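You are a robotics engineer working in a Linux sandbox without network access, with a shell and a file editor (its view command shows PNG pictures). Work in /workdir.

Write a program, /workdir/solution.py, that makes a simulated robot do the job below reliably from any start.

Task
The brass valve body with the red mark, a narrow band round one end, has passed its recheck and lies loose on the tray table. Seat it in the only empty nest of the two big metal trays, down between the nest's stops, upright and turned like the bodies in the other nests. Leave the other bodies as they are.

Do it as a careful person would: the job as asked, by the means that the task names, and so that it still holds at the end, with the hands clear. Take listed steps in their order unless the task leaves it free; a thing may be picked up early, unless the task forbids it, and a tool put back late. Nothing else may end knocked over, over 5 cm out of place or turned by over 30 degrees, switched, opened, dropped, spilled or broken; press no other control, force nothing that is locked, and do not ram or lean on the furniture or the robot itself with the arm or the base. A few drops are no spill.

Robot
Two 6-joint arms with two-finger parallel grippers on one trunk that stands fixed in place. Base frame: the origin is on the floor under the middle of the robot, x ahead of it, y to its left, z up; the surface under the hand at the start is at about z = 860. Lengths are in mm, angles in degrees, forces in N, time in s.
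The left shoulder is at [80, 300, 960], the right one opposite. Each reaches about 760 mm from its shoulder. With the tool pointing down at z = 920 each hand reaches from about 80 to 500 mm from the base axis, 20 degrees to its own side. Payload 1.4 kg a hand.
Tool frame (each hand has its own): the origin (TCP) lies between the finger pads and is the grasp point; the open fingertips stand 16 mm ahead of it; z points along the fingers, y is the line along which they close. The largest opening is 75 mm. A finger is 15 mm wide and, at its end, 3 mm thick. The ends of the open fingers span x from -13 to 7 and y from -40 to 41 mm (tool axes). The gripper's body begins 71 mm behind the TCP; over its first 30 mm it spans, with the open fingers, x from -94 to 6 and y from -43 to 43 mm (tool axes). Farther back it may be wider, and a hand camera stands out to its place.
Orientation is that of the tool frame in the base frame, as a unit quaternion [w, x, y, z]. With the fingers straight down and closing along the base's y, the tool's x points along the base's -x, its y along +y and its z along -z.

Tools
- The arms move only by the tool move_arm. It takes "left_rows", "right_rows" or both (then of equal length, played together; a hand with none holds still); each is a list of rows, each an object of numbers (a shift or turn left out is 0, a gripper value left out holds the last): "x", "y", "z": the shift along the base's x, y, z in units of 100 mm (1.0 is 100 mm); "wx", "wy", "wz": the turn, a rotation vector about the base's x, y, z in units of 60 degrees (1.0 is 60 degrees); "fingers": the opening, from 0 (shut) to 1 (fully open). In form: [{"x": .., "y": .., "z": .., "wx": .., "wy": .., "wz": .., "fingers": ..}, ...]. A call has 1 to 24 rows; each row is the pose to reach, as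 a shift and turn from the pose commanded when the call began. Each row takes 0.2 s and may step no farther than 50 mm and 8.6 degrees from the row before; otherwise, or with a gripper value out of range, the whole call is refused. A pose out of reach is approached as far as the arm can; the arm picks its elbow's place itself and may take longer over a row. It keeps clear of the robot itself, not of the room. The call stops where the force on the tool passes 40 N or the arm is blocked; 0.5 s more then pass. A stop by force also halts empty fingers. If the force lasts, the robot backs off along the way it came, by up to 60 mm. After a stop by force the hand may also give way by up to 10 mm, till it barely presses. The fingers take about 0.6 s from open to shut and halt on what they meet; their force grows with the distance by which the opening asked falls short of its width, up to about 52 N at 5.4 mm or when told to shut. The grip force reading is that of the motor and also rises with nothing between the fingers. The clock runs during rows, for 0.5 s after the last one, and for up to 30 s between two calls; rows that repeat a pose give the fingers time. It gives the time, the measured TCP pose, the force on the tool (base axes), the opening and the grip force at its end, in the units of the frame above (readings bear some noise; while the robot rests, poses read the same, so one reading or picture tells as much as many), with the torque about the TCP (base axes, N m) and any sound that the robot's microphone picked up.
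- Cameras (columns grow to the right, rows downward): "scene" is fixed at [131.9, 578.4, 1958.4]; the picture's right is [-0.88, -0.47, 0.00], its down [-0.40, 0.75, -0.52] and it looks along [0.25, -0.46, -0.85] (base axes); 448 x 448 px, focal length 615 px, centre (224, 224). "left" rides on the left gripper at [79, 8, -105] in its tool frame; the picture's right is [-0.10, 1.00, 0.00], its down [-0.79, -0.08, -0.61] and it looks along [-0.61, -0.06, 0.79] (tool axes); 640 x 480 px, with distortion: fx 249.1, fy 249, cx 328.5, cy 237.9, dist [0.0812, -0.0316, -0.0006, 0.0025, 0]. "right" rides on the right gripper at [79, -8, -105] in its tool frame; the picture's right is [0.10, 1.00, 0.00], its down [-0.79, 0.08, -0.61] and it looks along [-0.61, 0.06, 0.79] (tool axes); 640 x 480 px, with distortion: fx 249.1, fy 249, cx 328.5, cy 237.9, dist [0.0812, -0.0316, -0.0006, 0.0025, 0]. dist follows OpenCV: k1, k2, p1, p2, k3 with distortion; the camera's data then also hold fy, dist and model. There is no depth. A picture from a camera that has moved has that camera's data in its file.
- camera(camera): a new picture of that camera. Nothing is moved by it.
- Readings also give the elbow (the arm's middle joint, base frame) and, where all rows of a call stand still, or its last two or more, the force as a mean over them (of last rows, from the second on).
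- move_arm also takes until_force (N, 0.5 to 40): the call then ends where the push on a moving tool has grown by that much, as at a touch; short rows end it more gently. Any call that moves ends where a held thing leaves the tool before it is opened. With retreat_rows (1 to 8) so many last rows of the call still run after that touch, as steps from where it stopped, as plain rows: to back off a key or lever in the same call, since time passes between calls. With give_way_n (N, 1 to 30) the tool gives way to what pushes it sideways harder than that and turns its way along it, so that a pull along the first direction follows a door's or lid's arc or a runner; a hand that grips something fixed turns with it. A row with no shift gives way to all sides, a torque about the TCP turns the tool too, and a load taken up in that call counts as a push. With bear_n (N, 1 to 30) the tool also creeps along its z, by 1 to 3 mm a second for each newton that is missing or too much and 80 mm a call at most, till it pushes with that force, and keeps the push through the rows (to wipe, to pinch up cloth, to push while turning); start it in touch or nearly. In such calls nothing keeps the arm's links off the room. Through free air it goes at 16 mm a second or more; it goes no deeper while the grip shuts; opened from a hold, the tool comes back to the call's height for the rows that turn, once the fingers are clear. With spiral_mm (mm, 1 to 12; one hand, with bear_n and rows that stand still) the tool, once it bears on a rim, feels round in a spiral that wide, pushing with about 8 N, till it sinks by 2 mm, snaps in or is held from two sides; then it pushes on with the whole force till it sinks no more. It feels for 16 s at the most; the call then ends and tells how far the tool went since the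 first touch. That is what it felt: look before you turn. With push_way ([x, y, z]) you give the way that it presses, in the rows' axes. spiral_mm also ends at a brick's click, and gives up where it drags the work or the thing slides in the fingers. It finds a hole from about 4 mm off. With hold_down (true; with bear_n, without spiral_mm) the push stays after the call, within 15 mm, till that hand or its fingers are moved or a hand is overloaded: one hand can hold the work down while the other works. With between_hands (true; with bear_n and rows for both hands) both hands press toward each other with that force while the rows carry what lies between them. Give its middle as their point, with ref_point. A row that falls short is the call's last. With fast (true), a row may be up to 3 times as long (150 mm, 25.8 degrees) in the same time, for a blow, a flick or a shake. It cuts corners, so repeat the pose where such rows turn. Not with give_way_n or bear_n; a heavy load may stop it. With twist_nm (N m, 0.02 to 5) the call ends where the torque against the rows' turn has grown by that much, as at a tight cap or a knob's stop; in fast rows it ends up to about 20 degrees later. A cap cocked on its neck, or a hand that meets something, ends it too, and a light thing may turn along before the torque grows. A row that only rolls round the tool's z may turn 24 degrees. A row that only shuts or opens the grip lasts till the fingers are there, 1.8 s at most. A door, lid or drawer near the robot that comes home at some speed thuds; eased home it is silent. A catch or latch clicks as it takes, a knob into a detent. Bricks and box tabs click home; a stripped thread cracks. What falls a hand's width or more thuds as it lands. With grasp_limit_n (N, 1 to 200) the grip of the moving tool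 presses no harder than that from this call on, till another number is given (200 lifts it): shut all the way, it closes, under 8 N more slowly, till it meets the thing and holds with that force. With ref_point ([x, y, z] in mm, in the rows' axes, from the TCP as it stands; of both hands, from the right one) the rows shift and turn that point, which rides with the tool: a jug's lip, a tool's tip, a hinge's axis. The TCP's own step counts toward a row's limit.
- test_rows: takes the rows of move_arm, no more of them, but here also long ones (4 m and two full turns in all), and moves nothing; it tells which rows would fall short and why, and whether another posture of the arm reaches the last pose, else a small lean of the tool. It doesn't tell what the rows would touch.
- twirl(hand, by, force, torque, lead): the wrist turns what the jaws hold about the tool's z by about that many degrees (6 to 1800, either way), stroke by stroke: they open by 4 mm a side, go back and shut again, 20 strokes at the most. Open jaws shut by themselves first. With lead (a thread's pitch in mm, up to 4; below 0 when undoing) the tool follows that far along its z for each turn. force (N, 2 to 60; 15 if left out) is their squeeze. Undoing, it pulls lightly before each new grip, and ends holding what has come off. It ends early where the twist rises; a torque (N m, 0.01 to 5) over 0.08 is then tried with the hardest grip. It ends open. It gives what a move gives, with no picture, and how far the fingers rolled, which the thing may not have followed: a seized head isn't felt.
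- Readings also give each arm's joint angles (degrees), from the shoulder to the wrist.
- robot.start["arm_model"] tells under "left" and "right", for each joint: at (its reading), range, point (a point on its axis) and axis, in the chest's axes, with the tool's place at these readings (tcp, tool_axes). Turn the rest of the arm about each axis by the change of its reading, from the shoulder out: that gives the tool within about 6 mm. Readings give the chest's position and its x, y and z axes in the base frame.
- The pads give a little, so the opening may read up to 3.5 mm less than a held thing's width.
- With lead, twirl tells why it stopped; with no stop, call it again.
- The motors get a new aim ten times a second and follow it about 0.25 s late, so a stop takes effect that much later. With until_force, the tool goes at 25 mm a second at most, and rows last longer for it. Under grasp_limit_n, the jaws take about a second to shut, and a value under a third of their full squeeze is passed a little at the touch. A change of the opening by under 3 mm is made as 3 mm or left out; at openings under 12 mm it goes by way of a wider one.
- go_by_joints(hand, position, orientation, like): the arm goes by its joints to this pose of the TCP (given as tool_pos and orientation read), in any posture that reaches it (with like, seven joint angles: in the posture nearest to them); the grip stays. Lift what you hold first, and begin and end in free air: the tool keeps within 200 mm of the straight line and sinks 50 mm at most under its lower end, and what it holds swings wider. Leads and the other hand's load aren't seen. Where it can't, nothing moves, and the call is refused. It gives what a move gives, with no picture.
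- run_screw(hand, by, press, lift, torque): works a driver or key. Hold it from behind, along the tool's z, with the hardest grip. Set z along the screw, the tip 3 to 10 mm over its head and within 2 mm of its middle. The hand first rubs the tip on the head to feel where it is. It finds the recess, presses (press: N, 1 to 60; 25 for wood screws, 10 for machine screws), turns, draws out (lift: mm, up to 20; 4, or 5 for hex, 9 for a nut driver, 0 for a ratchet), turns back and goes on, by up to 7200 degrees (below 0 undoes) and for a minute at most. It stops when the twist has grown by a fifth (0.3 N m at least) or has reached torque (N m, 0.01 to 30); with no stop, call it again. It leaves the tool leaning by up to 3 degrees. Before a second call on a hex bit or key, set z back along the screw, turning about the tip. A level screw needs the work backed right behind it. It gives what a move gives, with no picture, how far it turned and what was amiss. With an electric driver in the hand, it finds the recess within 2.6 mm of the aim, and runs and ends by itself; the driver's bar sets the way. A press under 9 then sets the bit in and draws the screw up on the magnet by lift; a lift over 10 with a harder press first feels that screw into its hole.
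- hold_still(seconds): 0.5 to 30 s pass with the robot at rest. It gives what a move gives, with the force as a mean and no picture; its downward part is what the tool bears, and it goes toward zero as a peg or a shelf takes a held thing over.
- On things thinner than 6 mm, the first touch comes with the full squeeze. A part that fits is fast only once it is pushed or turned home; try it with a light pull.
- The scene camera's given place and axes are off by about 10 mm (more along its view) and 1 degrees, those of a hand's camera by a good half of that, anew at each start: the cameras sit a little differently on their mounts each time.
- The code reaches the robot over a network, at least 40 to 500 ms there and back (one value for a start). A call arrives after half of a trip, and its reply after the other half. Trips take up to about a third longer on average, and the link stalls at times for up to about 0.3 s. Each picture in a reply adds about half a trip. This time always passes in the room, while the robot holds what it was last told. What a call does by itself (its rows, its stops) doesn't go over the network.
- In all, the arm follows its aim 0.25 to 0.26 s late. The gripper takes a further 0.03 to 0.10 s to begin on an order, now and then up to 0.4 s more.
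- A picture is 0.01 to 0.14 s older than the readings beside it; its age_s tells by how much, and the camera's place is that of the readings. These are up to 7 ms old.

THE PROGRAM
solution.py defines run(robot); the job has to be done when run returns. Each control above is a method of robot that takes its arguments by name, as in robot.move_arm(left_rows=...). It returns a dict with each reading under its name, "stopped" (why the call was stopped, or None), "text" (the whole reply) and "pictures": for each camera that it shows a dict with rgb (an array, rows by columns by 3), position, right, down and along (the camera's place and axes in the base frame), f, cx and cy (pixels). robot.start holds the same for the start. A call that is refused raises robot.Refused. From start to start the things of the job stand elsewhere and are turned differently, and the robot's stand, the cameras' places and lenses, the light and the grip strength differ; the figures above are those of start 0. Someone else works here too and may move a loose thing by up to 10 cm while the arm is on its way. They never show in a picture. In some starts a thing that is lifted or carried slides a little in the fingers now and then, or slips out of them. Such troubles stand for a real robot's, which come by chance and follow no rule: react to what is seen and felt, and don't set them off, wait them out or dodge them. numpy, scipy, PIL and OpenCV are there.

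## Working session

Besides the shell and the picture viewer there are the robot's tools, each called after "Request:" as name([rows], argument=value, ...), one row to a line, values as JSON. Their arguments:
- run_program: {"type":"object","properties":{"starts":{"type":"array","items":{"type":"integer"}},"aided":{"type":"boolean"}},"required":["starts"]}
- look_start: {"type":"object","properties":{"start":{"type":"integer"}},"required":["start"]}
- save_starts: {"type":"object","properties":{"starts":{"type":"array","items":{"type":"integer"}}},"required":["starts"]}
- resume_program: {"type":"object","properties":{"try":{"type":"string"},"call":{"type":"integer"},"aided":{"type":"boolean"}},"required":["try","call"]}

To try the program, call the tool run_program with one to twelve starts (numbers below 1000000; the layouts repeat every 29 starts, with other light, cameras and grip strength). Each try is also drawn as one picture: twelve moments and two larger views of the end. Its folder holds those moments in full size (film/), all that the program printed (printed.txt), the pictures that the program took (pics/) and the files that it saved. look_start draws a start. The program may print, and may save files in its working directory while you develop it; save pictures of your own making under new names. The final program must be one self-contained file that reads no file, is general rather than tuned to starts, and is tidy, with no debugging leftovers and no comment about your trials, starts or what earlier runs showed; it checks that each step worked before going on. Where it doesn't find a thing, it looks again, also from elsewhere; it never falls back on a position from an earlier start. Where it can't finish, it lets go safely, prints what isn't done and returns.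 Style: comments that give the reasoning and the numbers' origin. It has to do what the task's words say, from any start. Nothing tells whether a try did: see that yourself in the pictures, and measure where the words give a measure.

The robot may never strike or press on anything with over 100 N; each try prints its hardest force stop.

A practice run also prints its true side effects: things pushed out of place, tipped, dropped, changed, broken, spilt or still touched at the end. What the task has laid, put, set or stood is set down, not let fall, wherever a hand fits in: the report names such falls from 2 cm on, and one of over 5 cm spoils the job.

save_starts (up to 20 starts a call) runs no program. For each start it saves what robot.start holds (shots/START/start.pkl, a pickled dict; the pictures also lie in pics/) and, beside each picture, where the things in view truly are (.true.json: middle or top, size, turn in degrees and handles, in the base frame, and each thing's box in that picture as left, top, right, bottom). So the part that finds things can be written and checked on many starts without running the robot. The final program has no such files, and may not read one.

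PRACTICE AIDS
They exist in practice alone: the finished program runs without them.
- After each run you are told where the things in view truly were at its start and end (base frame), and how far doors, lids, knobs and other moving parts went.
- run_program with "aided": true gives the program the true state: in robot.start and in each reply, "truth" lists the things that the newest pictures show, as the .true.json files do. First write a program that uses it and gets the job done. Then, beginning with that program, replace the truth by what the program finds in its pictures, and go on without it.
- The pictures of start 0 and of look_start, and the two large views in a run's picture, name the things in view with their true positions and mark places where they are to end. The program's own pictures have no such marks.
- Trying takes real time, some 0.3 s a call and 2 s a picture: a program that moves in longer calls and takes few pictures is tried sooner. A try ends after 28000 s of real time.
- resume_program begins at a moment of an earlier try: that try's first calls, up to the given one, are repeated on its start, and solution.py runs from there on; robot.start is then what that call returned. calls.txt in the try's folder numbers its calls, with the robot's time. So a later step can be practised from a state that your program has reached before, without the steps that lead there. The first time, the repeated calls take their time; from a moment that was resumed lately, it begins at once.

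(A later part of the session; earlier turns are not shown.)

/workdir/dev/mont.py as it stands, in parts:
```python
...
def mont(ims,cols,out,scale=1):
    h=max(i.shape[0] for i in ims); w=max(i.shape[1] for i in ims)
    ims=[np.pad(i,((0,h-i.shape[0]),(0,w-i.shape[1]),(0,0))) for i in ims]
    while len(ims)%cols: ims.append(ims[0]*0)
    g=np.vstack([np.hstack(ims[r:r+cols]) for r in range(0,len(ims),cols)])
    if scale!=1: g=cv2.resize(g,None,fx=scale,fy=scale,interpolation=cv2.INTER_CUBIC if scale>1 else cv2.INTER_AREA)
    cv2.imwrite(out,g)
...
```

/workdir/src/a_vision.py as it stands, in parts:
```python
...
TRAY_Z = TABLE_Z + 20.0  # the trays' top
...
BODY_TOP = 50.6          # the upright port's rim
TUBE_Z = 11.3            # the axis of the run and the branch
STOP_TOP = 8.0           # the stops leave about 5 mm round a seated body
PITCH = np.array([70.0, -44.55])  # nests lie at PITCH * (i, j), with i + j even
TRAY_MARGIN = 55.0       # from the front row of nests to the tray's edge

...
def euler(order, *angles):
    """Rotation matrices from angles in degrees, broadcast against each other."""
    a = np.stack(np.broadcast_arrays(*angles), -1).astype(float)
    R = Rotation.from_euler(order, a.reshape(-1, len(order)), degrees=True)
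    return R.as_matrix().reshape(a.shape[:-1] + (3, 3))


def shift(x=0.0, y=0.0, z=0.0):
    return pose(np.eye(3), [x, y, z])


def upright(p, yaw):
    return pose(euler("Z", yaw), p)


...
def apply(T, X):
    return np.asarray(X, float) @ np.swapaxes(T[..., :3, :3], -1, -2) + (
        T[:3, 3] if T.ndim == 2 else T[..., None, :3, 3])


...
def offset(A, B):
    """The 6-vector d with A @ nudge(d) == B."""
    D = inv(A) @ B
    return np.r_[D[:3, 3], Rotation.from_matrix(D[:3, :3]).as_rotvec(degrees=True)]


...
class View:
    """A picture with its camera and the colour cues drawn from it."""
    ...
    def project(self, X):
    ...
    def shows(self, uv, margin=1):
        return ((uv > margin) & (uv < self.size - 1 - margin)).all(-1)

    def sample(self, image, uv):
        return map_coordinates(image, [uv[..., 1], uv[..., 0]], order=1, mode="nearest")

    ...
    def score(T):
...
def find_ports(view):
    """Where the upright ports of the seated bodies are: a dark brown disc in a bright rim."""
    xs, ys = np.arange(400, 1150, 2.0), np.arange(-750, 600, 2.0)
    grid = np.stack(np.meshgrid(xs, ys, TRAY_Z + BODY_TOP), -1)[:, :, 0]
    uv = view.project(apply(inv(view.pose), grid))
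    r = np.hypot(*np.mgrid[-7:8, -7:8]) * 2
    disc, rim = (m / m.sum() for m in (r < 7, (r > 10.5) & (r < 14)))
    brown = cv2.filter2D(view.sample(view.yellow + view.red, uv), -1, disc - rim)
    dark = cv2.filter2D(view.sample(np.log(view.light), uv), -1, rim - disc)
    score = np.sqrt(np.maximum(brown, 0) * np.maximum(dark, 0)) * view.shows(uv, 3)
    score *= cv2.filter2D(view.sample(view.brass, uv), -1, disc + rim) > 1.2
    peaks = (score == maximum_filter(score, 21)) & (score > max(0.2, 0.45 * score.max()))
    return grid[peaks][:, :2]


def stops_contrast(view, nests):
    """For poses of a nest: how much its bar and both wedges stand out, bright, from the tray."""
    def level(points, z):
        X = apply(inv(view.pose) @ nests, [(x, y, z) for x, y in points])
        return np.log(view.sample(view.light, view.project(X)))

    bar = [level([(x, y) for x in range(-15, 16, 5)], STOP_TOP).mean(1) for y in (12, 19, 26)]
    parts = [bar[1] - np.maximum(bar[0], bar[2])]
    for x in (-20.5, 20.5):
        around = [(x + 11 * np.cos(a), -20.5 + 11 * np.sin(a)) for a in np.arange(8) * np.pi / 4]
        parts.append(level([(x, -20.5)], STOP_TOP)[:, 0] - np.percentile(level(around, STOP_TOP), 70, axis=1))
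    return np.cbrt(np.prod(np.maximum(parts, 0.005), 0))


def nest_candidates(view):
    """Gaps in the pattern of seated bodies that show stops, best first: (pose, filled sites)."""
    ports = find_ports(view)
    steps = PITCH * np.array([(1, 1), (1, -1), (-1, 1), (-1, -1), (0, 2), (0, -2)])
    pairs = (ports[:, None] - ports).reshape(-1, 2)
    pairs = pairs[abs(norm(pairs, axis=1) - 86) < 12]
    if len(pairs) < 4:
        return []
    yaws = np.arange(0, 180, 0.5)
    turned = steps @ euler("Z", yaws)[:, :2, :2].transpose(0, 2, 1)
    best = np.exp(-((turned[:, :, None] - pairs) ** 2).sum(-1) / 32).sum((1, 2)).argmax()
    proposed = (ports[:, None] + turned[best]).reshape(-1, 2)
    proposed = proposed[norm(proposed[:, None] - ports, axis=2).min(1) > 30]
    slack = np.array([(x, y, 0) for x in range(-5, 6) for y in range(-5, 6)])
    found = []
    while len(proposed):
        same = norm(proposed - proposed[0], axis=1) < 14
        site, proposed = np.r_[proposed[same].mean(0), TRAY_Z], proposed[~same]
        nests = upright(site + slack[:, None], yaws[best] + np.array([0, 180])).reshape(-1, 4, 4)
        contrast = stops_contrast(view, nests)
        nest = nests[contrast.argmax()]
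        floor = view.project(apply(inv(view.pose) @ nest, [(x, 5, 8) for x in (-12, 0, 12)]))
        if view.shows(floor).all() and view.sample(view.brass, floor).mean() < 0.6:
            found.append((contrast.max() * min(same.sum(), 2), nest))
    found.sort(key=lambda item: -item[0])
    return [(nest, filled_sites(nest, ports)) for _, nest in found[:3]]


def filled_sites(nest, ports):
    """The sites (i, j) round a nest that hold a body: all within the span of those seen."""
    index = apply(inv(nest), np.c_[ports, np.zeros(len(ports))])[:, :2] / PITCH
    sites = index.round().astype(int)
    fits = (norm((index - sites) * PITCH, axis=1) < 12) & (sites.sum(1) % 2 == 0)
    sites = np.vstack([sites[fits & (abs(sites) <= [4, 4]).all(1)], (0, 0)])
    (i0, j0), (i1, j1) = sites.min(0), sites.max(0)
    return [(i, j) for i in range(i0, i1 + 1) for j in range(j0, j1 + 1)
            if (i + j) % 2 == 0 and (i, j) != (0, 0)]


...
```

```bash
cd /workdir; cat solution.py; cat dev/test_scene.py; cat dev/kin.py; cat dev/exlib.py
```

```text
import numpy as np
from scipy.spatial.transform import Rotation as Rot

def rot(v):
    return Rot.from_rotvec(v).as_matrix()
def rotvec(R):
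    return Rot.from_matrix(R).as_rotvec()
def quat2R(q):
    return Rot.from_quat([q[1], q[2], q[3], q[0]]).as_matrix()
def R2quat(R):
    q = Rot.from_matrix(R).as_quat()
    return [float(q[3]), float(q[0]), float(q[1]), float(q[2])]
DOWN = np.diag([-1.0, 1.0, -1.0])
def tool_R(az, lean, roll=0.0):
    a, l, r = np.radians([az, lean, roll])
    return rot([0, 0, a]) @ rot([0, -l, 0]) @ DOWN @ rot([0, 0, r])

class Chain:
    J = [0, 1, 3, 4, 5, 6]
    def __init__(self, start, side):
        m = start['arm_model'][side]
        c = np.array(start['chest position'], float)
        self.at = np.array(m['at'])[self.J]
        self.lim = np.array(m['range'])[self.J]
        self.pt = np.array(m['point'])[self.J] + c
        ax = np.array(m['axis'])[self.J]
        self.ax = ax / np.linalg.norm(ax, axis=1)[:, None]
        self.p0 = np.array(m['tcp']) + c
        self.R0 = Rot.from_matrix(np.array(m['tool_axes']).T).as_matrix()
    def fk(self, q, full=False):
        R, t = np.eye(3), np.zeros(3)
        pts, axs = [], []
        for i in range(6):
            pts.append(R @ self.pt[i] + t); axs.append(R @ self.ax[i])
            Ri = rot(self.ax[i] * np.radians(q[i] - self.at[i]))
            t = t + R @ (self.pt[i] - Ri @ self.pt[i])
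            R = R @ Ri
        p, Rt = R @ self.p0 + t, R @ self.R0
        if full:
            return p, Rt, np.array(pts), np.array(axs)
        return p, Rt
    def ik(self, p, R, q0=None, margin=2.0):
        q = np.array(self.at if q0 is None else q0, float)
        lo, hi = self.lim[:, 0] + margin, self.lim[:, 1] - margin
        lo[2] = 16
        for it in range(80):
            pc, Rc, pts, axs = self.fk(q, True)
            e = np.r_[p - pc, 200 * rotvec(R @ Rc.T)]
            if np.linalg.norm(e) < 0.05: break
            Jm = np.vstack([np.cross(axs, pc - pts).T, 200 * axs.T])
            dq = np.degrees(np.linalg.solve(Jm.T @ Jm + 20 * np.eye(6), Jm.T @ e))
            dq *= min(1, 15 / np.abs(dq).max())
            q = np.clip(q + dq, lo, hi)
        return q, float(np.linalg.norm(e))
import pickle, time
LOG=[]; MOV=[]
def keep(tag, r):
    LOG.append((tag, r))

class Arm:
    def __init__(self, robot, side):
        self.robot, self.side = robot, side
        self.chain = Chain(robot.start, side)
        self.update(robot.start)
        self.cp, self.cR = self.p.copy(), self.R.copy()
    def update(self, r):
        s = self.side
        self.last = r
        self.p = np.array(r[s + '_tool_pos'], float); self.R = quat2R(r[s + '_orientation'])
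        self.q = np.array(r[s + '_joint angles'])[Chain.J]
    def go(self, p, R, fingers=None, step=40, turn=7, hold=0, **kw):
        p = np.array(p, float)
        while True:
            d = p - self.cp; w = np.degrees(rotvec(R @ self.cR.T))
            n = max(1, int(np.ceil(max(np.linalg.norm(d) / step, np.linalg.norm(w) / turn))))
            m = min(n, 24-hold)
            rows = []
            for i in list(range(1, m + 1))+[m]*hold:
                a = i / n
                row = dict(zip(('x', 'y', 'z', 'wx', 'wy', 'wz'), map(float, np.r_[d * a / 100, w * a / 60])))
                if fingers is not None: row['fingers'] = fingers
                rows.append(row)
            r = self.robot.move_arm(**{self.side + '_rows': rows}, **kw)
            self.update(r)
            self.cp = self.cp + d * m / n; self.cR = rot(np.radians(w * m / n)) @ self.cR
            MOV.append((self.side,self.cp.copy(),self.cR.copy(),{k:v for k,v in r.items() if k not in ('text',)}))
            if 0: print(self.side, 'cmd', self.cp.round(1), 'err', (self.p - self.cp).round(1), np.degrees(rotvec(self.R @ self.cR.T)).round(1), self.q, r[self.side+'_ft_force'], r['stopped'], list(r['pictures']))
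            if m == n or r['stopped']: return r


def dump():
    pickle.dump((LOG,MOV), open('log.pkl','wb'))
def snap(robot, A, tag):
    r = robot.camera(camera=A.side); r['read']=A.last; r['side']=A.side; keep(tag, r); return r
def run(robot):
    T = robot.start['truth']
    b = np.array([t for t in T if t['name'].startswith('red')][0]['centre'])
    n = np.array([t for t in T if t['name'].startswith('empty')][0]['top'])
    keep('start', robot.start)
    for side, sg in (('left', 1), ('right', -1)):
        A = Arm(robot, side)
        home = A.cp + [0, 0, 100]
        A.go(home, A.cR)
        def visit(p, R, tag):
            q, e = A.chain.ik(np.array(p, float), R, [20,40,70,20,90,0])
            if e > 1: print('skip', side, p); return
            A.go(p, R); snap(robot, A, tag)
        for az, lean, up, fw in [(-20, 30, 70, 0), (10, 50, 70, -10), (-40, 55, 65, 0), (-40, 30, 70, 40), (-40, 30, 100, 90), (-70, 40, 75, 20), (-100, 45, 65, 0), (-100, 25, 70, 30)]:
            a = np.radians(az * sg)
            visit(b + [fw * np.cos(a), fw * np.sin(a), up], tool_R(az * sg, lean), 'body')
        A.go(b + [50, 0, 130], tool_R(-35 * sg, 40))
        for d, az, lean, roll in [((-90, 30, 120), -25, 40, 0), ((-50, 10, 100), -25, 48, 0), ((-20, 0, 130), -25, 60, 0), ((-20, 0, 85), -25, 60, 0),
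                                  ((-50, 50, 110), -20, 52, 100), ((-40, -20, 110), -25, 57, 110), ((-40, -80, 130), -33, 66, 110), ((-40, 0, 130), -25, 60, 0), ((-50, -50, 110), -30, 62, -100),  ((-40, 40, 110), -25, 57, -110), ((-90, 30, 120), -25, 45, 0)]:
            visit(n + np.array(d) * [1, sg, 1], tool_R(az * sg, lean, roll * sg), 'nest')
        # friction: small joint steps
        p0 = np.array([620, 40*sg, 1000.]); R0 = tool_R(-25*sg, 52)
        A.go(p0, R0)
        q0, _ = A.chain.ik(p0, R0, A.q)
        MOV.append(('mark', side))
        for k in list(range(1, 9)) + list(range(7, -9, -1)) + list(range(-7, 1)):
            q = q0 + k * np.array([.25, .25, -.25, .5, .5, .5])
            A.go(*A.chain.fk(q))
        MOV.append(('mark', side))
        A.go(home, DOWN)
    dump()
import sys,pickle,json,time,glob
sys.path[:0]=['src','dev']
from a_vision import *
np.set_printoptions(precision=1,suppress=True,linewidth=170)
ids=sorted(int(p.split('/')[1]) for p in glob.glob('shots/*'))
if len(sys.argv)>1: ids=[i for i in ids if i>=int(sys.argv[1])]
for i in ids:
    s=pickle.load(open(f'shots/{i}/start.pkl','rb')); t=json.load(open(f'shots/{i}/pics/000_scene.true.json'))['things']
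    t0=time.time(); v=View(s['pictures']['scene'])
    b=[a for a in t if a['name'].startswith('red')][0]; n=[a for a in t if a['name'].startswith('empty')][0]
    B=upright([*b['centre'][:2],860],b['yaw'])@shift(y=12.5); N=upright(n['top'],n['yaw'])@shift(y=7.8)
    c=nest_candidates(v); nest,sites=c[0]
    g=np.stack(np.meshgrid(np.arange(200,850,5.),np.arange(-450,400,5.),TABLE_Z),-1).reshape(-1,3)
    g=g[apply(inv(nest),g)[:,1]>60]
    bc=body_candidates(v,v.pose,g,3)
    fits=[fit_edges(v,inv(v.pose)@x,[Thing(MARKED_BODY,np.eye(4))],[],(3,2,2),(15,15,5,1,1,15)) for x in bc]
    print(i,len(find_ports(v)),'nest',offset(N,nest)[[0,1,5]],[round(float(stops_contrast(v,x[None])[0]),2) for x,_ in c],len(sites),np.min(sites,0),np.max(sites,0),'body',offset(B,bc[0])[[0,1,5]],[(round(offset(B,v.pose@f.pose)[5]),round(float(f.support),2)) for f in fits],round(time.time()-t0,1))
import numpy as np
from scipy.spatial.transform import Rotation as Rot

def rot(v):
    return Rot.from_rotvec(v).as_matrix()
def rotvec(R):
    return Rot.from_matrix(R).as_rotvec()
def quat2R(q):
    return Rot.from_quat([q[1], q[2], q[3], q[0]]).as_matrix()
def R2quat(R):
    q = Rot.from_matrix(R).as_quat()
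    return [float(q[3]), float(q[0]), float(q[1]), float(q[2])]
DOWN = np.diag([-1.0, 1.0, -1.0])
def tool_R(az, lean, roll=0.0):
    a, l, r = np.radians([az, lean, roll])
    return rot([0, 0, a]) @ rot([0, -l, 0]) @ DOWN @ rot([0, 0, r])

class Chain:
    J = [0, 1, 3, 4, 5, 6]
    def __init__(self, start, side):
        m = start['arm_model'][side]
        c = np.array(start['chest position'], float)
        self.at = np.array(m['at'])[self.J]
        self.lim = np.array(m['range'])[self.J]
        self.pt = np.array(m['point'])[self.J] + c
        ax = np.array(m['axis'])[self.J]
        self.ax = ax / np.linalg.norm(ax, axis=1)[:, None]
        self.p0 = np.array(m['tcp']) + c
        self.R0 = Rot.from_matrix(np.array(m['tool_axes']).T).as_matrix()
    def fk(self, q, full=False):
        R, t = np.eye(3), np.zeros(3)
        pts, axs = [], []
        for i in range(6):
            pts.append(R @ self.pt[i] + t); axs.append(R @ self.ax[i])
            Ri = rot(self.ax[i] * np.radians(q[i] - self.at[i]))
            t = t + R @ (self.pt[i] - Ri @ self.pt[i])
            R = R @ Ri
        p, Rt = R @ self.p0 + t, R @ self.R0
        if full:
            return p, Rt, np.array(pts), np.array(axs)
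        return p, Rt
    def ik(self, p, R, q0=None, margin=2.0):
        q = np.array(self.at if q0 is None else q0, float)
        lo, hi = self.lim[:, 0] + margin, self.lim[:, 1] - margin
        lo[2] = 16
        for it in range(80):
            pc, Rc, pts, axs = self.fk(q, True)
            e = np.r_[p - pc, 200 * rotvec(R @ Rc.T)]
            if np.linalg.norm(e) < 0.05: break
            Jm = np.vstack([np.cross(axs, pc - pts).T, 200 * axs.T])
            dq = np.degrees(np.linalg.solve(Jm.T @ Jm + 20 * np.eye(6), Jm.T @ e))
            dq *= min(1, 15 / np.abs(dq).max())
            q = np.clip(q + dq, lo, hi)
        return q, float(np.linalg.norm(e))
import pickle, time
LOG=[]; MOV=[]
def keep(tag, r):
    LOG.append((tag, r))

class Arm:
    def __init__(self, robot, side):
        self.robot, self.side = robot, side
        self.chain = Chain(robot.start, side)
        self.update(robot.start)
        self.cp, self.cR = self.p.copy(), self.R.copy()
    def update(self, r):
        s = self.side
        self.last = r
        self.p = np.array(r[s + '_tool_pos'], float); self.R = quat2R(r[s + '_orientation'])
        self.q = np.array(r[s + '_joint angles'])[Chain.J]
    def go(self, p, R, fingers=None, step=40, turn=7, hold=0, **kw):
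        p = np.array(p, float)
        while True:
            d = p - self.cp; w = np.degrees(rotvec(R @ self.cR.T))
            n = max(1, int(np.ceil(max(np.linalg.norm(d) / step, np.linalg.norm(w) / turn))))
            m = min(n, 24-hold)
            rows = []
            for i in list(range(1, m + 1))+[m]*hold:
                a = i / n
                row = dict(zip(('x', 'y', 'z', 'wx', 'wy', 'wz'), map(float, np.r_[d * a / 100, w * a / 60])))
                if fingers is not None: row['fingers'] = fingers
                rows.append(row)
            r = self.robot.move_arm(**{self.side + '_rows': rows}, **kw)
            self.update(r)
            self.cp = self.cp + d * m / n; self.cR = rot(np.radians(w * m / n)) @ self.cR
            MOV.append((self.side,self.cp.copy(),self.cR.copy(),{k:v for k,v in r.items() if k not in ('text',)}))
            if 0: print(self.side, 'cmd', self.cp.round(1), 'err', (self.p - self.cp).round(1), np.degrees(rotvec(self.R @ self.cR.T)).round(1), self.q, r[self.side+'_ft_force'], r['stopped'], list(r['pictures']))
            if m == n or r['stopped']: return r


def dump():
    pickle.dump((LOG,MOV), open('log.pkl','wb'))
def snap(robot, A, tag):
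    r = robot.camera(camera=A.side); r['read']=A.last; r['side']=A.side; keep(tag, r); return r
```

View /workdir/start0/pics/000_scene.png

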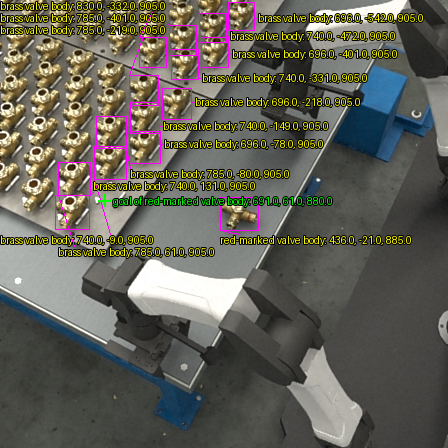

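```bash
cd /workdir; python3 dev/mont.py dev/a.png 2 shots/12/pics/000_scene.png shots/18/pics/000_scene.png shots/22/pics/000_scene.png shots/28/pics/000_scene.png; cat dev/mont.py; cat shots/28/pics/000_scene.true.json | head -60
```

```text
import sys,cv2,numpy as np
def mont(ims,cols,out,scale=1):
    h=max(i.shape[0] for i in ims); w=max(i.shape[1] for i in ims)
    ims=[np.pad(i,((0,h-i.shape[0]),(0,w-i.shape[1]),(0,0))) for i in ims]
    while len(ims)%cols: ims.append(ims[0]*0)
    g=np.vstack([np.hstack(ims[r:r+cols]) for r in range(0,len(ims),cols)])
    if scale!=1: g=cv2.resize(g,None,fx=scale,fy=scale,interpolation=cv2.INTER_CUBIC if scale>1 else cv2.INTER_AREA)
    cv2.imwrite(out,g)
if __name__=='__main__':
    mont([cv2.imread(f) for f in sys.argv[3:]],int(sys.argv[2]),sys.argv[1])
{"time_s": 0.0, "things": [{"name": "red-marked valve body", "centre": [619.0, -147.0, 885.0], "size": [76.0, 51.0, 51.0], "yaw": -35.0, "tilt": 0, "foot_top_z": [860.0, 911.0], "box": [111, 199, 159, 237]}, {"name": "empty tray nest", "top": [658.0, 178.0, 880.0], "size": [84.0, 68.0], "yaw": 135.0}, {"name": "brass valve body", "centre": [643.0, 263.0, 905.0], "size": [76.0, 51.0, 51.0], "yaw": 137.0, "tilt": 0, "foot_top_z": [880.0, 931.0], "box": [114, 438, 153, 448]}, {"name": "brass valve body", "centre": [724.0, 245.0, 905.0], "size": [76.0, 51.0, 51.0], "yaw": 136.0, "tilt": 0, "foot_top_z": [880.0, 931.0], "box": [41, 432, 80, 448]}, {"name": "brass valve body", "centre": [742.0, 163.0, 905.0], "size": [76.0, 51.0, 51.0], "yaw": 136.0, "tilt": 0, "foot_top_z": [880.0, 931.0], "box": [28, 371, 86, 426]}, {"name": "brass valve body", "centre": [787.0, 308.0, 905.0], "size": [76.0, 51.0, 51.0], "yaw": 136.0, "tilt": 0, "foot_top_z": [880.0, 931.0]}, {"name": "brass valve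 body", "centre": [805.0, 227.0, 905.0], "size": [76.0, 51.0, 51.0], "yaw": 135.0, "tilt": 0, "foot_top_z": [880.0, 931.0], "box": [0, 431, 12, 448]}, {"name": "brass valve body", "centre": [759.0, 83.0, 905.0], "size": [76.0, 51.0, 51.0], "yaw": 136.0, "tilt": 0, "foot_top_z": [880.0, 931.0], "box": [18, 316, 72, 367]}]}
```

View /workdir/dev/a.png

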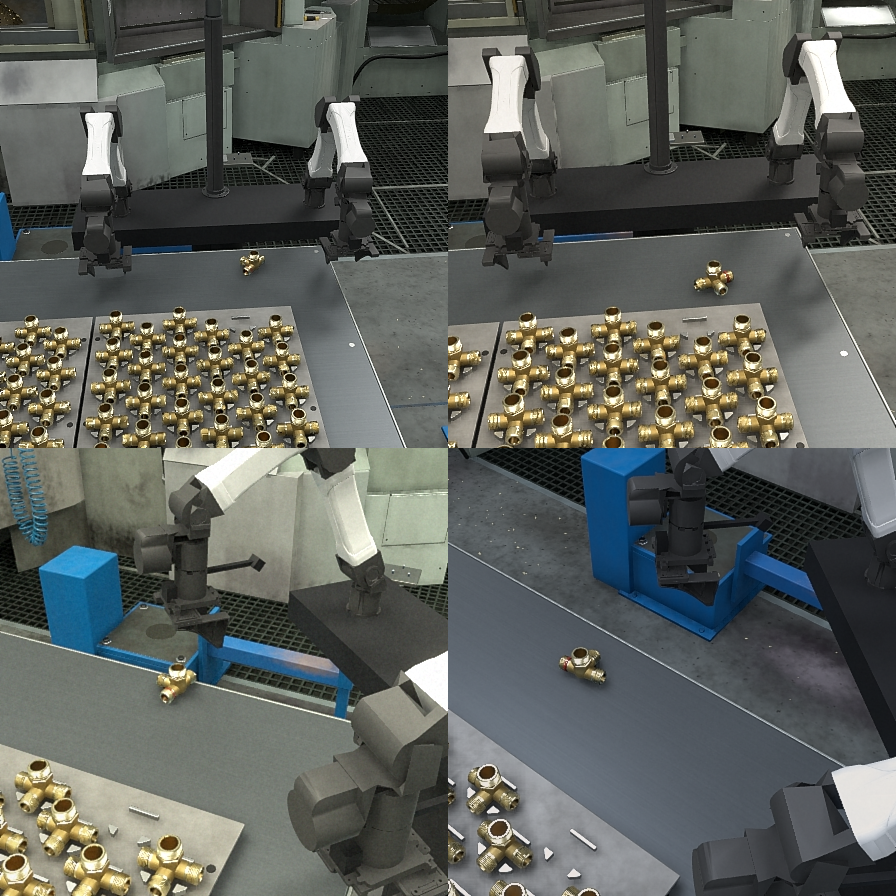

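Request:
save_starts(starts=[29,30,33,34,36,38,41,44,47,50,51,54,57,59,70,76,80,86,99,115])

```text
shots/29: start.pkl, pics/000_scene.true.json, pics/000_right.true.json, pics/000_left.true.json
shots/30: start.pkl, pics/000_scene.true.json, pics/000_right.true.json, pics/000_left.true.json
shots/33: start.pkl, pics/000_scene.true.json, pics/000_right.true.json, pics/000_left.true.json
shots/34: start.pkl, pics/000_scene.true.json, pics/000_right.true.json, pics/000_left.true.json
shots/36: start.pkl, pics/000_scene.true.json, pics/000_right.true.json, pics/000_left.true.json
shots/38: start.pkl, pics/000_scene.true.json, pics/000_right.true.json, pics/000_left.true.json
shots/41: start.pkl, pics/000_scene.true.json, pics/000_right.true.json, pics/000_left.true.json
shots/44: start.pkl, pics/000_scene.true.json, pics/000_right.true.json, pics/000_left.true.json
shots/47: start.pkl, pics/000_scene.true.json, pics/000_right.true.json, pics/000_left.true.json
shots/50: start.pkl, pics/000_scene.true.json, pics/000_right.true.json, pics/000_left.true.json
shots/51: start.pkl, pics/000_scene.true.json, pics/000_right.true.json, pics/000_left.true.json
shots/54: start.pkl, pics/000_scene.true.json, pics/000_right.true.json, pics/000_left.true.json
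shots/57: start.pkl, pics/000_scene.true.json, pics/000_right.true.json, pics/000_left.true.json
shots/59: start.pkl, pics/000_scene.true.json, pics/000_right.true.json, pics/000_left.true.json
shots/70: start.pkl, pics/000_scene.true.json, pics/000_right.true.json, pics/000_left.true.json
shots/76: start.pkl, pics/000_scene.true.json, pics/000_right.true.json, pics/000_left.true.json
shots/80: start.pkl, pics/000_scene.true.json, pics/000_right.true.json, pics/000_left.true.json
shots/86: start.pkl, pics/000_scene.true.json, pics/000_right.true.json, pics/000_left.true.json
shots/99: start.pkl, pics/000_scene.true.json, pics/000_right.true.json, pics/000_left.true.json
shots/115: start.pkl, pics/000_scene.true.json, pics/000_right.true.json, pics/000_left.true.json
```

```bash
cd /workdir; python3 - <<'E'
import re
s=open('src/a_vision.py').read()
a=s.index('def stops_contrast'); b=s.index('def filled_sites')
new='''def pattern_yaw(view, ports):
    """How the nests are turned: by the steps between ports, and by where the bodies' tubes point."""
    yaws = np.arange(0, 360, 0.5)
    pairs = (ports[:, None] - ports).reshape(-1, 2)
    pairs = pairs[abs(norm(pairs, axis=1) - 86) < 12]
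    turned = NEIGHBOURS @ euler("Z", yaws)[:, :2, :2].transpose(0, 2, 1)
    spacing = np.exp(-((turned[:, :, None] - pairs) ** 2).sum(-1) / 32).sum((1, 2)) / max(len(pairs), 1)
    nests = upright(np.c_[ports, np.full(len(ports), TRAY_Z)][:, None], yaws)

    def brass(points):
        uv = view.project(apply(inv(view.pose) @ nests, [(x, y, TUBE_Z + 5) for x, y in points]))
        return view.sample(view.brass, uv).mean((0, 2))

    tubes = brass([(-33, 0), (-25, 0), (33, 0), (25, 0), (0, -33), (0, -25)])
    gaps = brass([(-25, 25), (25, 25), (-25, -25), (25, -25), (0, 25), (0, 33)])
    return yaws[(spacing + tubes - gaps).argmax()]


def stops_showing(view, nests):
    """For poses of a nest: how much more the light changes at its three stops than on its floor."""
    edges = np.hypot(*np.gradient(np.log(view.light)))

    def level(xs, ys):
        X = apply(inv(view.pose) @ nests, [(x, y, z) for x in xs for y in ys for z in (1, STOP_TOP)])
        return view.sample(edges, view.project(X)).mean(1) + 0.01

    stops = [level(range(-15, 16, 5), (17, 21))] + [level((18 * k, 24 * k), (-18, -24)) for k in (-1, 1)]
    # A wedge may hide behind a body, whose edges must not count for more than the bar's.
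    return np.cbrt(np.prod(np.minimum(stops, stops[0]), 0)) / level(range(-15, 16, 5), (2, 6))


def nest_candidates(view):
    """Gaps in the pattern of seated bodies that show stops, best first: (pose, filled sites)."""
    ports = find_ports(view)
    if len(ports) < 2:
        return []
    yaw = pattern_yaw(view, ports)
    turn = euler("Z", yaw)[:2, :2]
    proposed = (ports[:, None] + NEIGHBOURS @ turn.T).reshape(-1, 2)
    proposed = proposed[norm(proposed[:, None] - ports, axis=2).min(1) > 60]
    slack = np.array([(x, y, 0) for x in range(-4, 5) for y in range(-4, 5)])
    found = []
    while len(proposed):
        same = norm(proposed - proposed[0], axis=1) < 14
        site, proposed = np.r_[proposed[same].mean(0), TRAY_Z], proposed[~same]
        nests = upright(site + slack, yaw)
        showing = stops_showing(view, nests)
        nest = nests[showing.argmax()]
        floor = view.project(apply(inv(view.pose) @ nest, [(x, 5, 8) for x in (-12, 0, 12)]))
        if view.shows(floor).all() and view.sample(view.brass, floor).mean() < 0.6:
            # A gap in a row that holds bodies is likelier than a site beyond the last row.
            in_row = (abs((ports - site[:2]) @ turn) < [200, 15]).all(1).any()
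            found.append((np.log(showing.max()) + 0.3 * min(same.sum(), 3) + 0.6 * in_row, nest))
    found.sort(key=lambda item: -item[0])
    global DBG; DBG=[round(float(f[0]),2) for f in found[:3]]
    return [(nest, filled_sites(nest, ports)) for _, nest in found[:3]]


'''
s=s[:a]+new+s[b:]
s=s.replace('''TRAY_MARGIN =''','''NEIGHBOURS = PITCH * np.array([(1, 1), (1, -1), (-1, 1), (-1, -1), (0, 2), (0, -2)])
TRAY_MARGIN =''')
open('src/a_vision.py','w').write(s)
E
cat > dev/test_nest.py <<'E'
import sys,pickle,json,time,glob
sys.path[:0]=['src','dev']
import a_vision
from a_vision import *
np.set_printoptions(precision=0,suppress=True,linewidth=170)
ids=sorted(int(p.split('/')[1]) for p in glob.glob('shots/*'))
if len(sys.argv)>1: ids=[int(a) for a in sys.argv[1:]]
for i in ids:
    s=pickle.load(open(f'shots/{i}/start.pkl','rb')); t=json.load(open(f'shots/{i}/pics/000_scene.true.json'))['things']
    t0=time.time(); v=View(s['pictures']['scene'])
    n=[a for a in t if a['name'].startswith('empty')]
    if not n: print(i,'no nest in view'); continue
    n=n[0];N=upright(n['top'],n['yaw'])@shift(y=7.8)
    c=nest_candidates(v)
    print(i,i%29,len(find_ports(v)),[offset(N,x)[[0,1,5]] for x,_ in c[:2]],a_vision.DBG,round(time.time()-t0,1))
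E
python3 dev/test_nest.py | sed 's/array//g'
```

```text
0 0 36 [([-9.,  4.,  1.]), ([-230.,   42.,    1.])] [3.8, 2.49, 2.33] 0.4
1 1 14 [([ -1., -29.,   1.]), ([-465.,    1.,    1.])] [3.69, 2.1, 1.91] 0.3
2 2 21 [([-690.,   17.,    1.]), ([-554.,   19.,    1.])] [2.29, 2.21, 2.18] 0.3
3 3 58 [([ 8., 13., -0.]), ([-197.,   56.,   -0.])] [4.2, 2.39, 2.24] 0.4
4 4 48 [([ 0., -7.,  0.]), ([-215.,   34.,    0.])] [4.24, 2.42, 1.84] 0.4
5 5 18 [([-19.,   4.,  -0.]), ([-218.,   46.,   -0.])] [3.44, 2.23, 1.56] 0.3
6 6 37 [([12., -2., -1.]), ([-199.,   41.,   -1.])] [4.08, 2.47, 1.93] 0.3
7 7 12 [([ 3., 11., -0.]), ([-198.,   51.,   -0.])] [3.62, 2.22, 1.65] 0.2
8 8 42 [([ 7., 13.,  1.]), ([-205.,   52.,    1.])] [4.01, 2.45, 1.99] 0.4
9 9 52 [([-27.,  -3.,  -1.]), ([-239.,   42.,   -1.])] [4.23, 2.43, 2.04] 0.4
10 10 17 [([-5., -4.,  0.]), ([-79.,  35.,   0.])] [4.06, 1.71, 1.54] 0.3
11 11 25 [([-7., -6.,  0.]), ([-81.,  34.,   0.])] [4.17, 1.56, 1.55] 0.2
12 12 34 [([ -1., -39.,   1.]), ([ 147., -126.,    1.])] [3.15, 1.19, 1.19] 0.3
13 13 14 [([-8., -3.,  0.]), ([-84.,  41.,   0.])] [4.05, 0.85, 0.72] 0.2
14 14 28 [([ 48., -17.,   0.]), ([-498.,   26.,    0.])] [3.68, 2.02, 1.7] 0.3
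15 15 12 [([33.,  9.,  1.]), ([-43.,  48.,   1.])] [4.19, 1.71, 1.6] 0.2
16 16 16 [([ 39., -12.,   1.]), ([-171.,   33.,    1.])] [3.87, 2.31, 1.57] 0.2
17 17 12 [([  4., -14.,   0.]), ([-202.,   26.,    0.])] [4.02, 1.63, 1.57] 0.2
18 18 21 [([  10.,    1., -179.]), ([-207.,   40., -179.])] [2.6, 2.04, 1.7] 0.2
19 19 23 [([ 1., -3., -0.]), ([-213.,   41.,   -0.])] [2.76, 1.28, 0.9] 0.3
20 20 42 [([-7., 16.,  1.]), ([-224.,   55.,    1.])] [4.28, 2.44, 2.27] 0.3
21 21 10 [([11., -1., -0.]), ([-337.,  -37.,   -0.])] [3.66, 1.12, 0.9] 0.2
22 22 6 [([-17.,   8.,   0.]), ([-23., 334.,   0.])] [3.46, 1.28, 1.24] 0.2
23 23 18 [([-379.,   24.,    1.]), ([19., 31.,  1.])] [1.59, 1.15, 1.07] 0.2
24 24 9 [([11.,  6., -1.]), ([-205.,   55.,   -1.])] [3.72, 1.68, 1.32] 0.2
25 25 24 [([-23.,  32.,   0.]), ([-292.,   35.,    0.])] [3.85, 2.28, 1.77] 0.2
26 26 56 [([-3., -2., -0.]), ([-220.,   43.,   -0.])] [3.94, 2.58, 2.11] 0.3
27 27 6 [([-0., -7., -0.]), ([141., -92.,  -0.])] [3.68, 1.32, 0.97] 0.2
28 28 4 [([ -7., -19.,   0.]), ([-227.,   24.,    0.])] [3.52, 1.14, 1.04] 0.2
29 0 13 [([-5.,  1., -0.]), ([135., -82.,  -0.])] [3.21, 1.23, 0.91] 0.3
30 1 24 [([29., -7.,  0.]), ([-180.,   34.,    0.])] [3.96, 2.22, 1.66] 0.3
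33 4 12 [([-6.,  4.,  1.]), ([-77.,  42.,   1.])] [4.03, 1.58, 1.43] 0.3
34 5 34 [([-37.,  14.,  -0.]), ([-258.,   57.,   -0.])] [4.18, 2.38, 2.31] 0.3
36 7 9 [([ 2., 14.,  1.]), ([-211.,   54.,    1.])] [3.59, 1.78, 1.22] 0.3
38 9 44 [([-17., -32.,   1.]), ([-241.,    3.,    1.])] [4.22, 2.39, 1.98] 0.4
41 12 5 [([ 18., -13.,   0.]), ([-56.,  28.,   0.])] [3.75, 0.86, 0.43] 0.2
44 15 52 [([-6.,  3.,  1.]), ([-223.,   41.,    1.])] [3.84, 2.27, 1.95] 0.4
47 18 12 [([-37.,  -7.,   0.]), ([-100.,   32.,    0.])] [3.87, 1.59, 1.48] 0.3
50 21 11 [([ 1., -0.,  0.]), ([-70.,  40.,   0.])] [4.07, 1.6, 1.55] 0.2
51 22 7 [([-2., -5.,  2.]), ([139., -80.,   2.])] [3.55, 1.47, 1.05] 0.3
54 25 43 [([ -7., -16.,  -0.]), ([-219.,   26.,   -0.])] [3.97, 2.13, 1.82] 0.3
57 28 37 [([-12.,  17.,  -1.]), ([-215.,   65.,   -1.])] [3.4, 1.68, 1.48] 0.3
59 1 55 [([ 4., 24.,  0.]), ([-206.,   66.,    0.])] [4.13, 2.7, 2.43] 0.4
70 12 5 [([-10.,  -3.,   0.]), ([-85.,  41.,   0.])] [3.75, 1.14, 0.83] 0.2
76 18 16 [([11., -8., -0.]), ([-62.,  34.,  -0.])] [4.02, 1.69, 1.35] 0.3
80 22 29 [([  4., -15.,   0.]), ([-745.,   24.,    0.])] [3.96, 1.98, 1.89] 0.3
86 28 31 [([ -15.,   41., -180.]), ([ 158., -274., -180.])] [1.5, 1.4, 1.33] 0.3
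99 12 8 [([-11.,   7.,   1.]), ([-75.,  46.,   1.])] [3.78, 1.65, 1.28] 0.2
115 28 5 [([12., -2., -0.]), ([-193.,   41.,   -0.])] [3.9, 1.64, 1.51] 0.2
```

```bash
cd /workdir; cat > dev/show_ports.py <<'E'
import sys,pickle,json
sys.path[:0]=['src','dev']
from a_vision import *
from mont import mont
ims=[]
for i in map(int,sys.argv[1:]):
    s=pickle.load(open(f'shots/{i}/start.pkl','rb')); v=View(s['pictures']['scene'])
    im=cv2.resize(np.ascontiguousarray(s['pictures']['scene']['rgb'][...,::-1]),None,fx=1.6,fy=1.6,interpolation=cv2.INTER_CUBIC)
    P=find_ports(v)
    for u in v.project(apply(inv(v.pose),np.c_[P,np.full(len(P),TRAY_Z+BODY_TOP)])): cv2.circle(im,tuple(((u+.5)*1.6).astype(int)),2,(255,0,255),-1)
    for k,(n,_) in enumerate(nest_candidates(v)):
        u=v.project(apply(inv(v.pose)@n,[(0,0,0)]))[0]; cv2.putText(im,str(k),tuple(((u+.5)*1.6).astype(int)),0,.5,(0,255,0))
    ims.append(im)
mont(ims,2,'dev/a.png')
E
python3 dev/show_ports.py 2 18 23 86
```

```text
(no output)
```

View /workdir/dev/a.png

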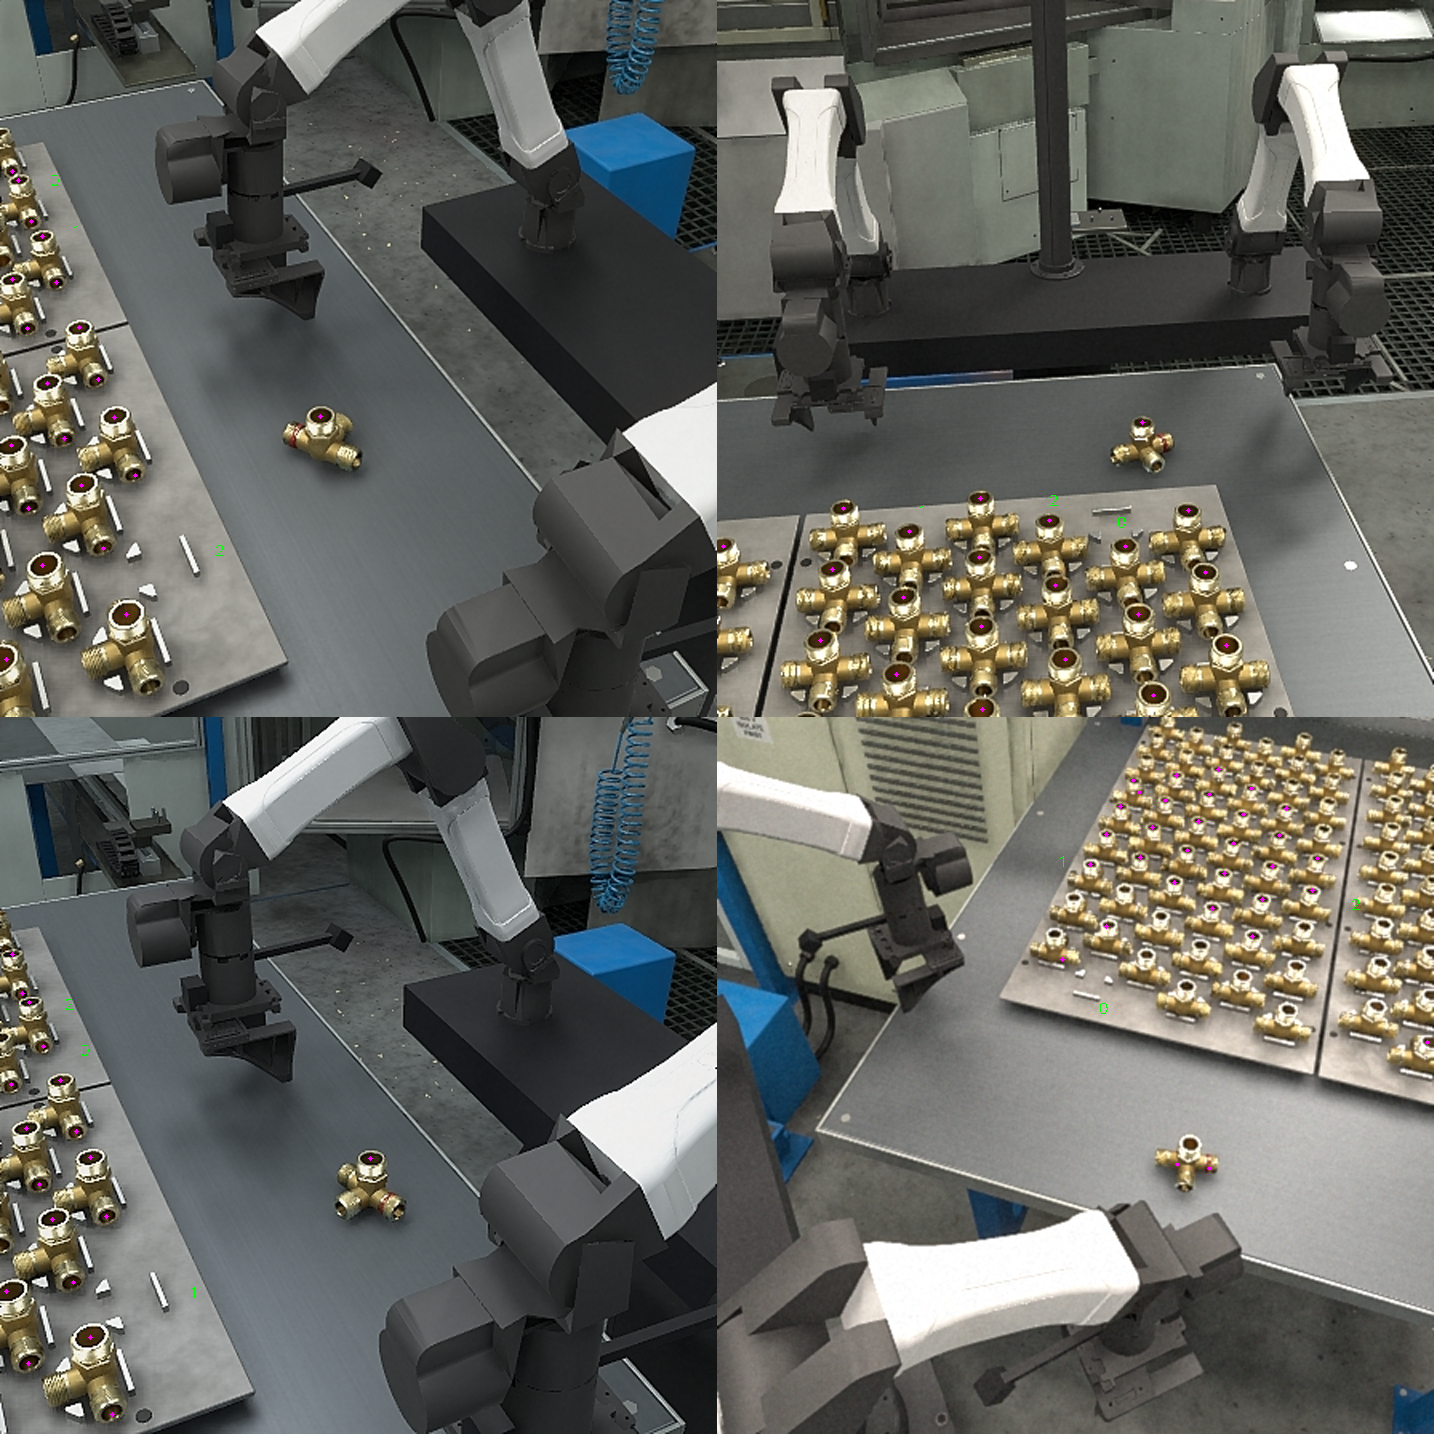

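```bash
cd /workdir; python3 - <<'E'
s=open('src/a_vision.py').read()
s=s.replace('''    score *= cv2.filter2D(view.sample(view.brass, uv), -1, disc + rim) > 1.2
    peaks = (score == maximum_filter(score, 21)) & (score > max(0.2, 0.45 * score.max()))''','''    score *= cv2.filter2D(view.sample(view.brass, uv), -1, disc + rim) > 0.8
    peaks = (score == maximum_filter(score, 21)) & (score > max(0.2, 0.45 * score.max()))''')
s=s.replace('''    """How the nests are turned: by the steps between ports, and by where the bodies' tubes point."""
    yaws = np.arange(0, 360, 0.5)''','''    """How the rows of nests run: by the steps between ports, and by where the bodies' runs point."""
    yaws = np.arange(0, 180, 0.5)''')
s=s.replace('''    tubes = brass([(-33, 0), (-25, 0), (33, 0), (25, 0), (0, -33), (0, -25)])
    gaps = brass([(-25, 25), (25, 25), (-25, -25), (25, -25), (0, 25), (0, 33)])
    return yaws[(spacing + tubes - gaps).argmax()]''','''    runs = brass([(-30, 0), (-22, 0), (30, 0), (22, 0)])
    gaps = brass([(-25, 25), (25, 25), (-25, -25), (25, -25)])
    return yaws[(spacing + runs - gaps).argmax()]''')
s=s.replace('''.min(1) > 60]''','''.min(1) > 30]''')
s=s.replace('''        nests = upright(site + slack, yaw)
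        showing = stops_showing(view, nests)
        nest = nests[showing.argmax()]
        floor = view.project(apply(inv(view.pose) @ nest, [(x, 5, 8) for x in (-12, 0, 12)]))
        if view.shows(floor).all() and view.sample(view.brass, floor).mean() < 0.6:
            # A gap in a row that holds bodies is likelier than a site beyond the last row.
            in_row = (abs((ports - site[:2]) @ turn) < [200, 15]).all(1).any()
            found.append((np.log(showing.max()) + 0.3 * min(same.sum(), 3) + 0.6 * in_row, nest))
''','''        # A gap in a row that holds bodies is likelier than a site beyond the last row.
        in_row = (abs((ports - site[:2]) @ turn) < [200, 15]).all(1).any()
        for nests in (upright(site + slack, yaw), upright(site + slack, yaw + 180)):
            showing = stops_showing(view, nests)
            nest = nests[showing.argmax()]
            floor = view.project(apply(inv(view.pose) @ nest, [(x, 5, 8) for x in (-12, 0, 12)]))
            if view.shows(floor).all() and view.sample(view.brass, floor).mean() < 0.6:
                found.append((np.log(showing.max()) + 0.3 * min(same.sum(), 3) + 0.6 * in_row, nest))
''')
open('src/a_vision.py','w').write(s)
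E
python3 dev/test_nest.py | sed 's/array//g'
```

```text
0 0 37 [([-9.,  4.,  1.]), ([  -8.,    4., -179.])] [3.8, 2.49, 2.49] 0.4
1 1 14 [([ -5., -29.,   1.]), ([  -1.,  -80., -179.])] [3.69, 3.46, 3.28] 0.4
2 2 21 [([-2., -8.,  2.]), ([  -5.,   -9., -179.])] [4.17, 3.13, 2.99] 0.5
3 3 58 [([ 8., 13., -0.]), ([  8.,  12., 180.])] [4.2, 3.13, 2.39] 0.5
4 4 48 [([ 0., -7.,  0.]), ([ -2.,  -8., 180.])] [4.24, 2.72, 2.42] 0.5
5 5 18 [([-19.,   4.,  -0.]), ([-15.,   3., 180.])] [3.44, 2.66, 2.23] 0.3
6 6 37 [([12., -2., -1.]), ([  9.,  -3., 179.])] [4.08, 2.79, 2.47] 0.5
7 7 12 [([ 3., 11., -0.]), ([  6.,  11., 180.])] [3.62, 2.72, 2.22] 0.3
8 8 42 [([ 7., 13.,  1.]), ([   5.,   13., -179.])] [4.01, 2.74, 2.45] 0.5
9 9 49 [([-27.,  -3.,  -1.]), ([-25.,  -4., 179.])] [4.23, 2.6, 2.43] 0.5
10 10 17 [([-5., -4.,  0.]), ([ -3.,  -5., 180.])] [4.06, 2.88, 1.71] 0.3
11 11 25 [([-7., -6.,  0.]), ([ -4.,  -6., 180.])] [4.17, 2.75, 1.56] 0.3
12 12 34 [([ -1., -39.,   1.]), ([   1.,  -39., -179.])] [3.15, 2.96, 2.51] 0.4
13 13 14 [([-7., -3.,  0.]), ([-146.,  -51.,  180.])] [4.04, 3.35, 3.26] 0.4
14 14 37 [([ 48., -17.,   0.]), ([ 43., -17., 180.])] [3.68, 2.76, 2.02] 0.4
15 15 12 [([33.,  9.,  1.]), ([  37.,    8., -179.])] [4.19, 2.79, 1.71] 0.3
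16 16 16 [([ 39., -12.,   1.]), ([  42.,  -13., -179.])] [3.87, 2.87, 2.74] 0.3
17 17 12 [([  4., -14.,   0.]), ([  6., -15., 180.])] [4.02, 2.96, 1.63] 0.3
18 18 21 [([3., 1., 1.]), ([  10.,    1., -179.])] [2.9, 2.6, 2.04] 0.3
19 19 24 [([-2., -2., -1.]), ([  2.,  -3., 179.])] [3.07, 2.38, 1.29] 0.4
20 20 42 [([-7., 16.,  1.]), ([  -5.,   16., -179.])] [4.28, 2.91, 2.44] 0.4
21 21 10 [([11., -1., -0.]), ([  8.,   1., 180.])] [3.66, 2.76, 1.25] 0.3
22 22 6 [([-17.,   8.,   0.]), ([ -19.,    9., -180.])] [3.46, 2.76, 1.39] 0.3
23 23 18 [([11., -7.,  1.]), ([   8.,  -10., -179.])] [4.1, 3.39, 2.12] 0.5
24 24 9 [([11.,  6., -1.]), ([ 13.,   7., 179.])] [3.72, 2.9, 1.68] 0.3
25 25 24 [([-23.,  32.,   0.]), ([-20.,  32., 180.])] [3.85, 2.86, 2.28] 0.3
26 26 56 [([-3., -2., -0.]), ([-220.,   43.,   -0.])] [3.94, 2.58, 2.57] 0.4
27 27 6 [([ 0., -4.,  0.]), ([  2.,  -6., 180.])] [3.59, 2.98, 1.35] 0.3
28 28 4 [([ -7., -19.,   0.]), ([ -10.,  -19., -180.])] [3.52, 2.73, 1.14] 0.2
29 0 13 [([-5.,  1., -0.]), ([-10.,   1., 180.])] [3.21, 2.6, 1.23] 0.3
30 1 24 [([29., -7.,  0.]), ([ 32.,  -7., 180.])] [3.96, 2.81, 2.22] 0.3
33 4 12 [([-6.,  4.,  1.]), ([  -3.,    3., -179.])] [4.03, 2.99, 1.58] 0.3
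34 5 34 [([-37.,  14.,  -0.]), ([-40.,  14., 180.])] [4.18, 2.87, 2.38] 0.4
36 7 9 [([ 2., 14.,  1.]), ([  -4.,   15., -179.])] [3.59, 2.82, 1.78] 0.3
38 9 44 [([-17., -32.,   1.]), ([ -20.,  -34., -179.])] [4.22, 2.75, 2.39] 0.5
41 12 5 [([ 17., -13.,   1.]), ([  14.,  -13., -179.])] [3.73, 2.94, 0.86] 0.3
44 15 52 [([-6.,  3.,  1.]), ([  -3.,    2., -179.])] [3.84, 2.46, 2.27] 0.4
47 18 12 [([-37.,  -7.,   1.]), ([ -35.,   -8., -179.])] [3.85, 2.93, 1.95] 0.3
50 21 11 [([ 1., -0.,  0.]), ([  5.,  -2., 180.])] [4.07, 2.96, 1.6] 0.3
51 22 7 [([-2., -4.,  2.]), ([   0.,   -1., -179.])] [3.45, 2.74, 1.59] 0.3
54 25 43 [([ -7., -16.,  -0.]), ([ -5., -17., 180.])] [3.97, 2.63, 2.13] 0.4
57 28 45 [([-10.,  16.,  -1.]), ([-14.,  20., 179.])] [3.78, 2.72, 2.11] 0.5
59 1 55 [([ 4., 24.,  0.]), ([  6.,  25., 180.])] [4.13, 2.74, 2.7] 0.5
70 12 5 [([-11.,  -3.,   1.]), ([ -15.,   -3., -179.])] [3.79, 2.92, 1.13] 0.3
76 18 20 [([10., -7., -0.]), ([ 12.,  -9., 180.])] [4.04, 3.14, 2.02] 0.3
80 22 29 [([  4., -15.,   0.]), ([  -1.,  -18., -180.])] [3.96, 3.15, 2.73] 0.4
86 28 33 [([10., -6.,  0.]), ([-208.,   41.,    0.])] [3.35, 2.23, 2.22] 0.4
99 12 8 [([-11.,   7.,   1.]), ([  -9.,    7., -179.])] [3.78, 2.68, 1.65] 0.3
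115 28 6 [([12., -2., -0.]), ([ 15.,  -3., 180.])] [3.9, 2.95, 1.64] 0.3
```

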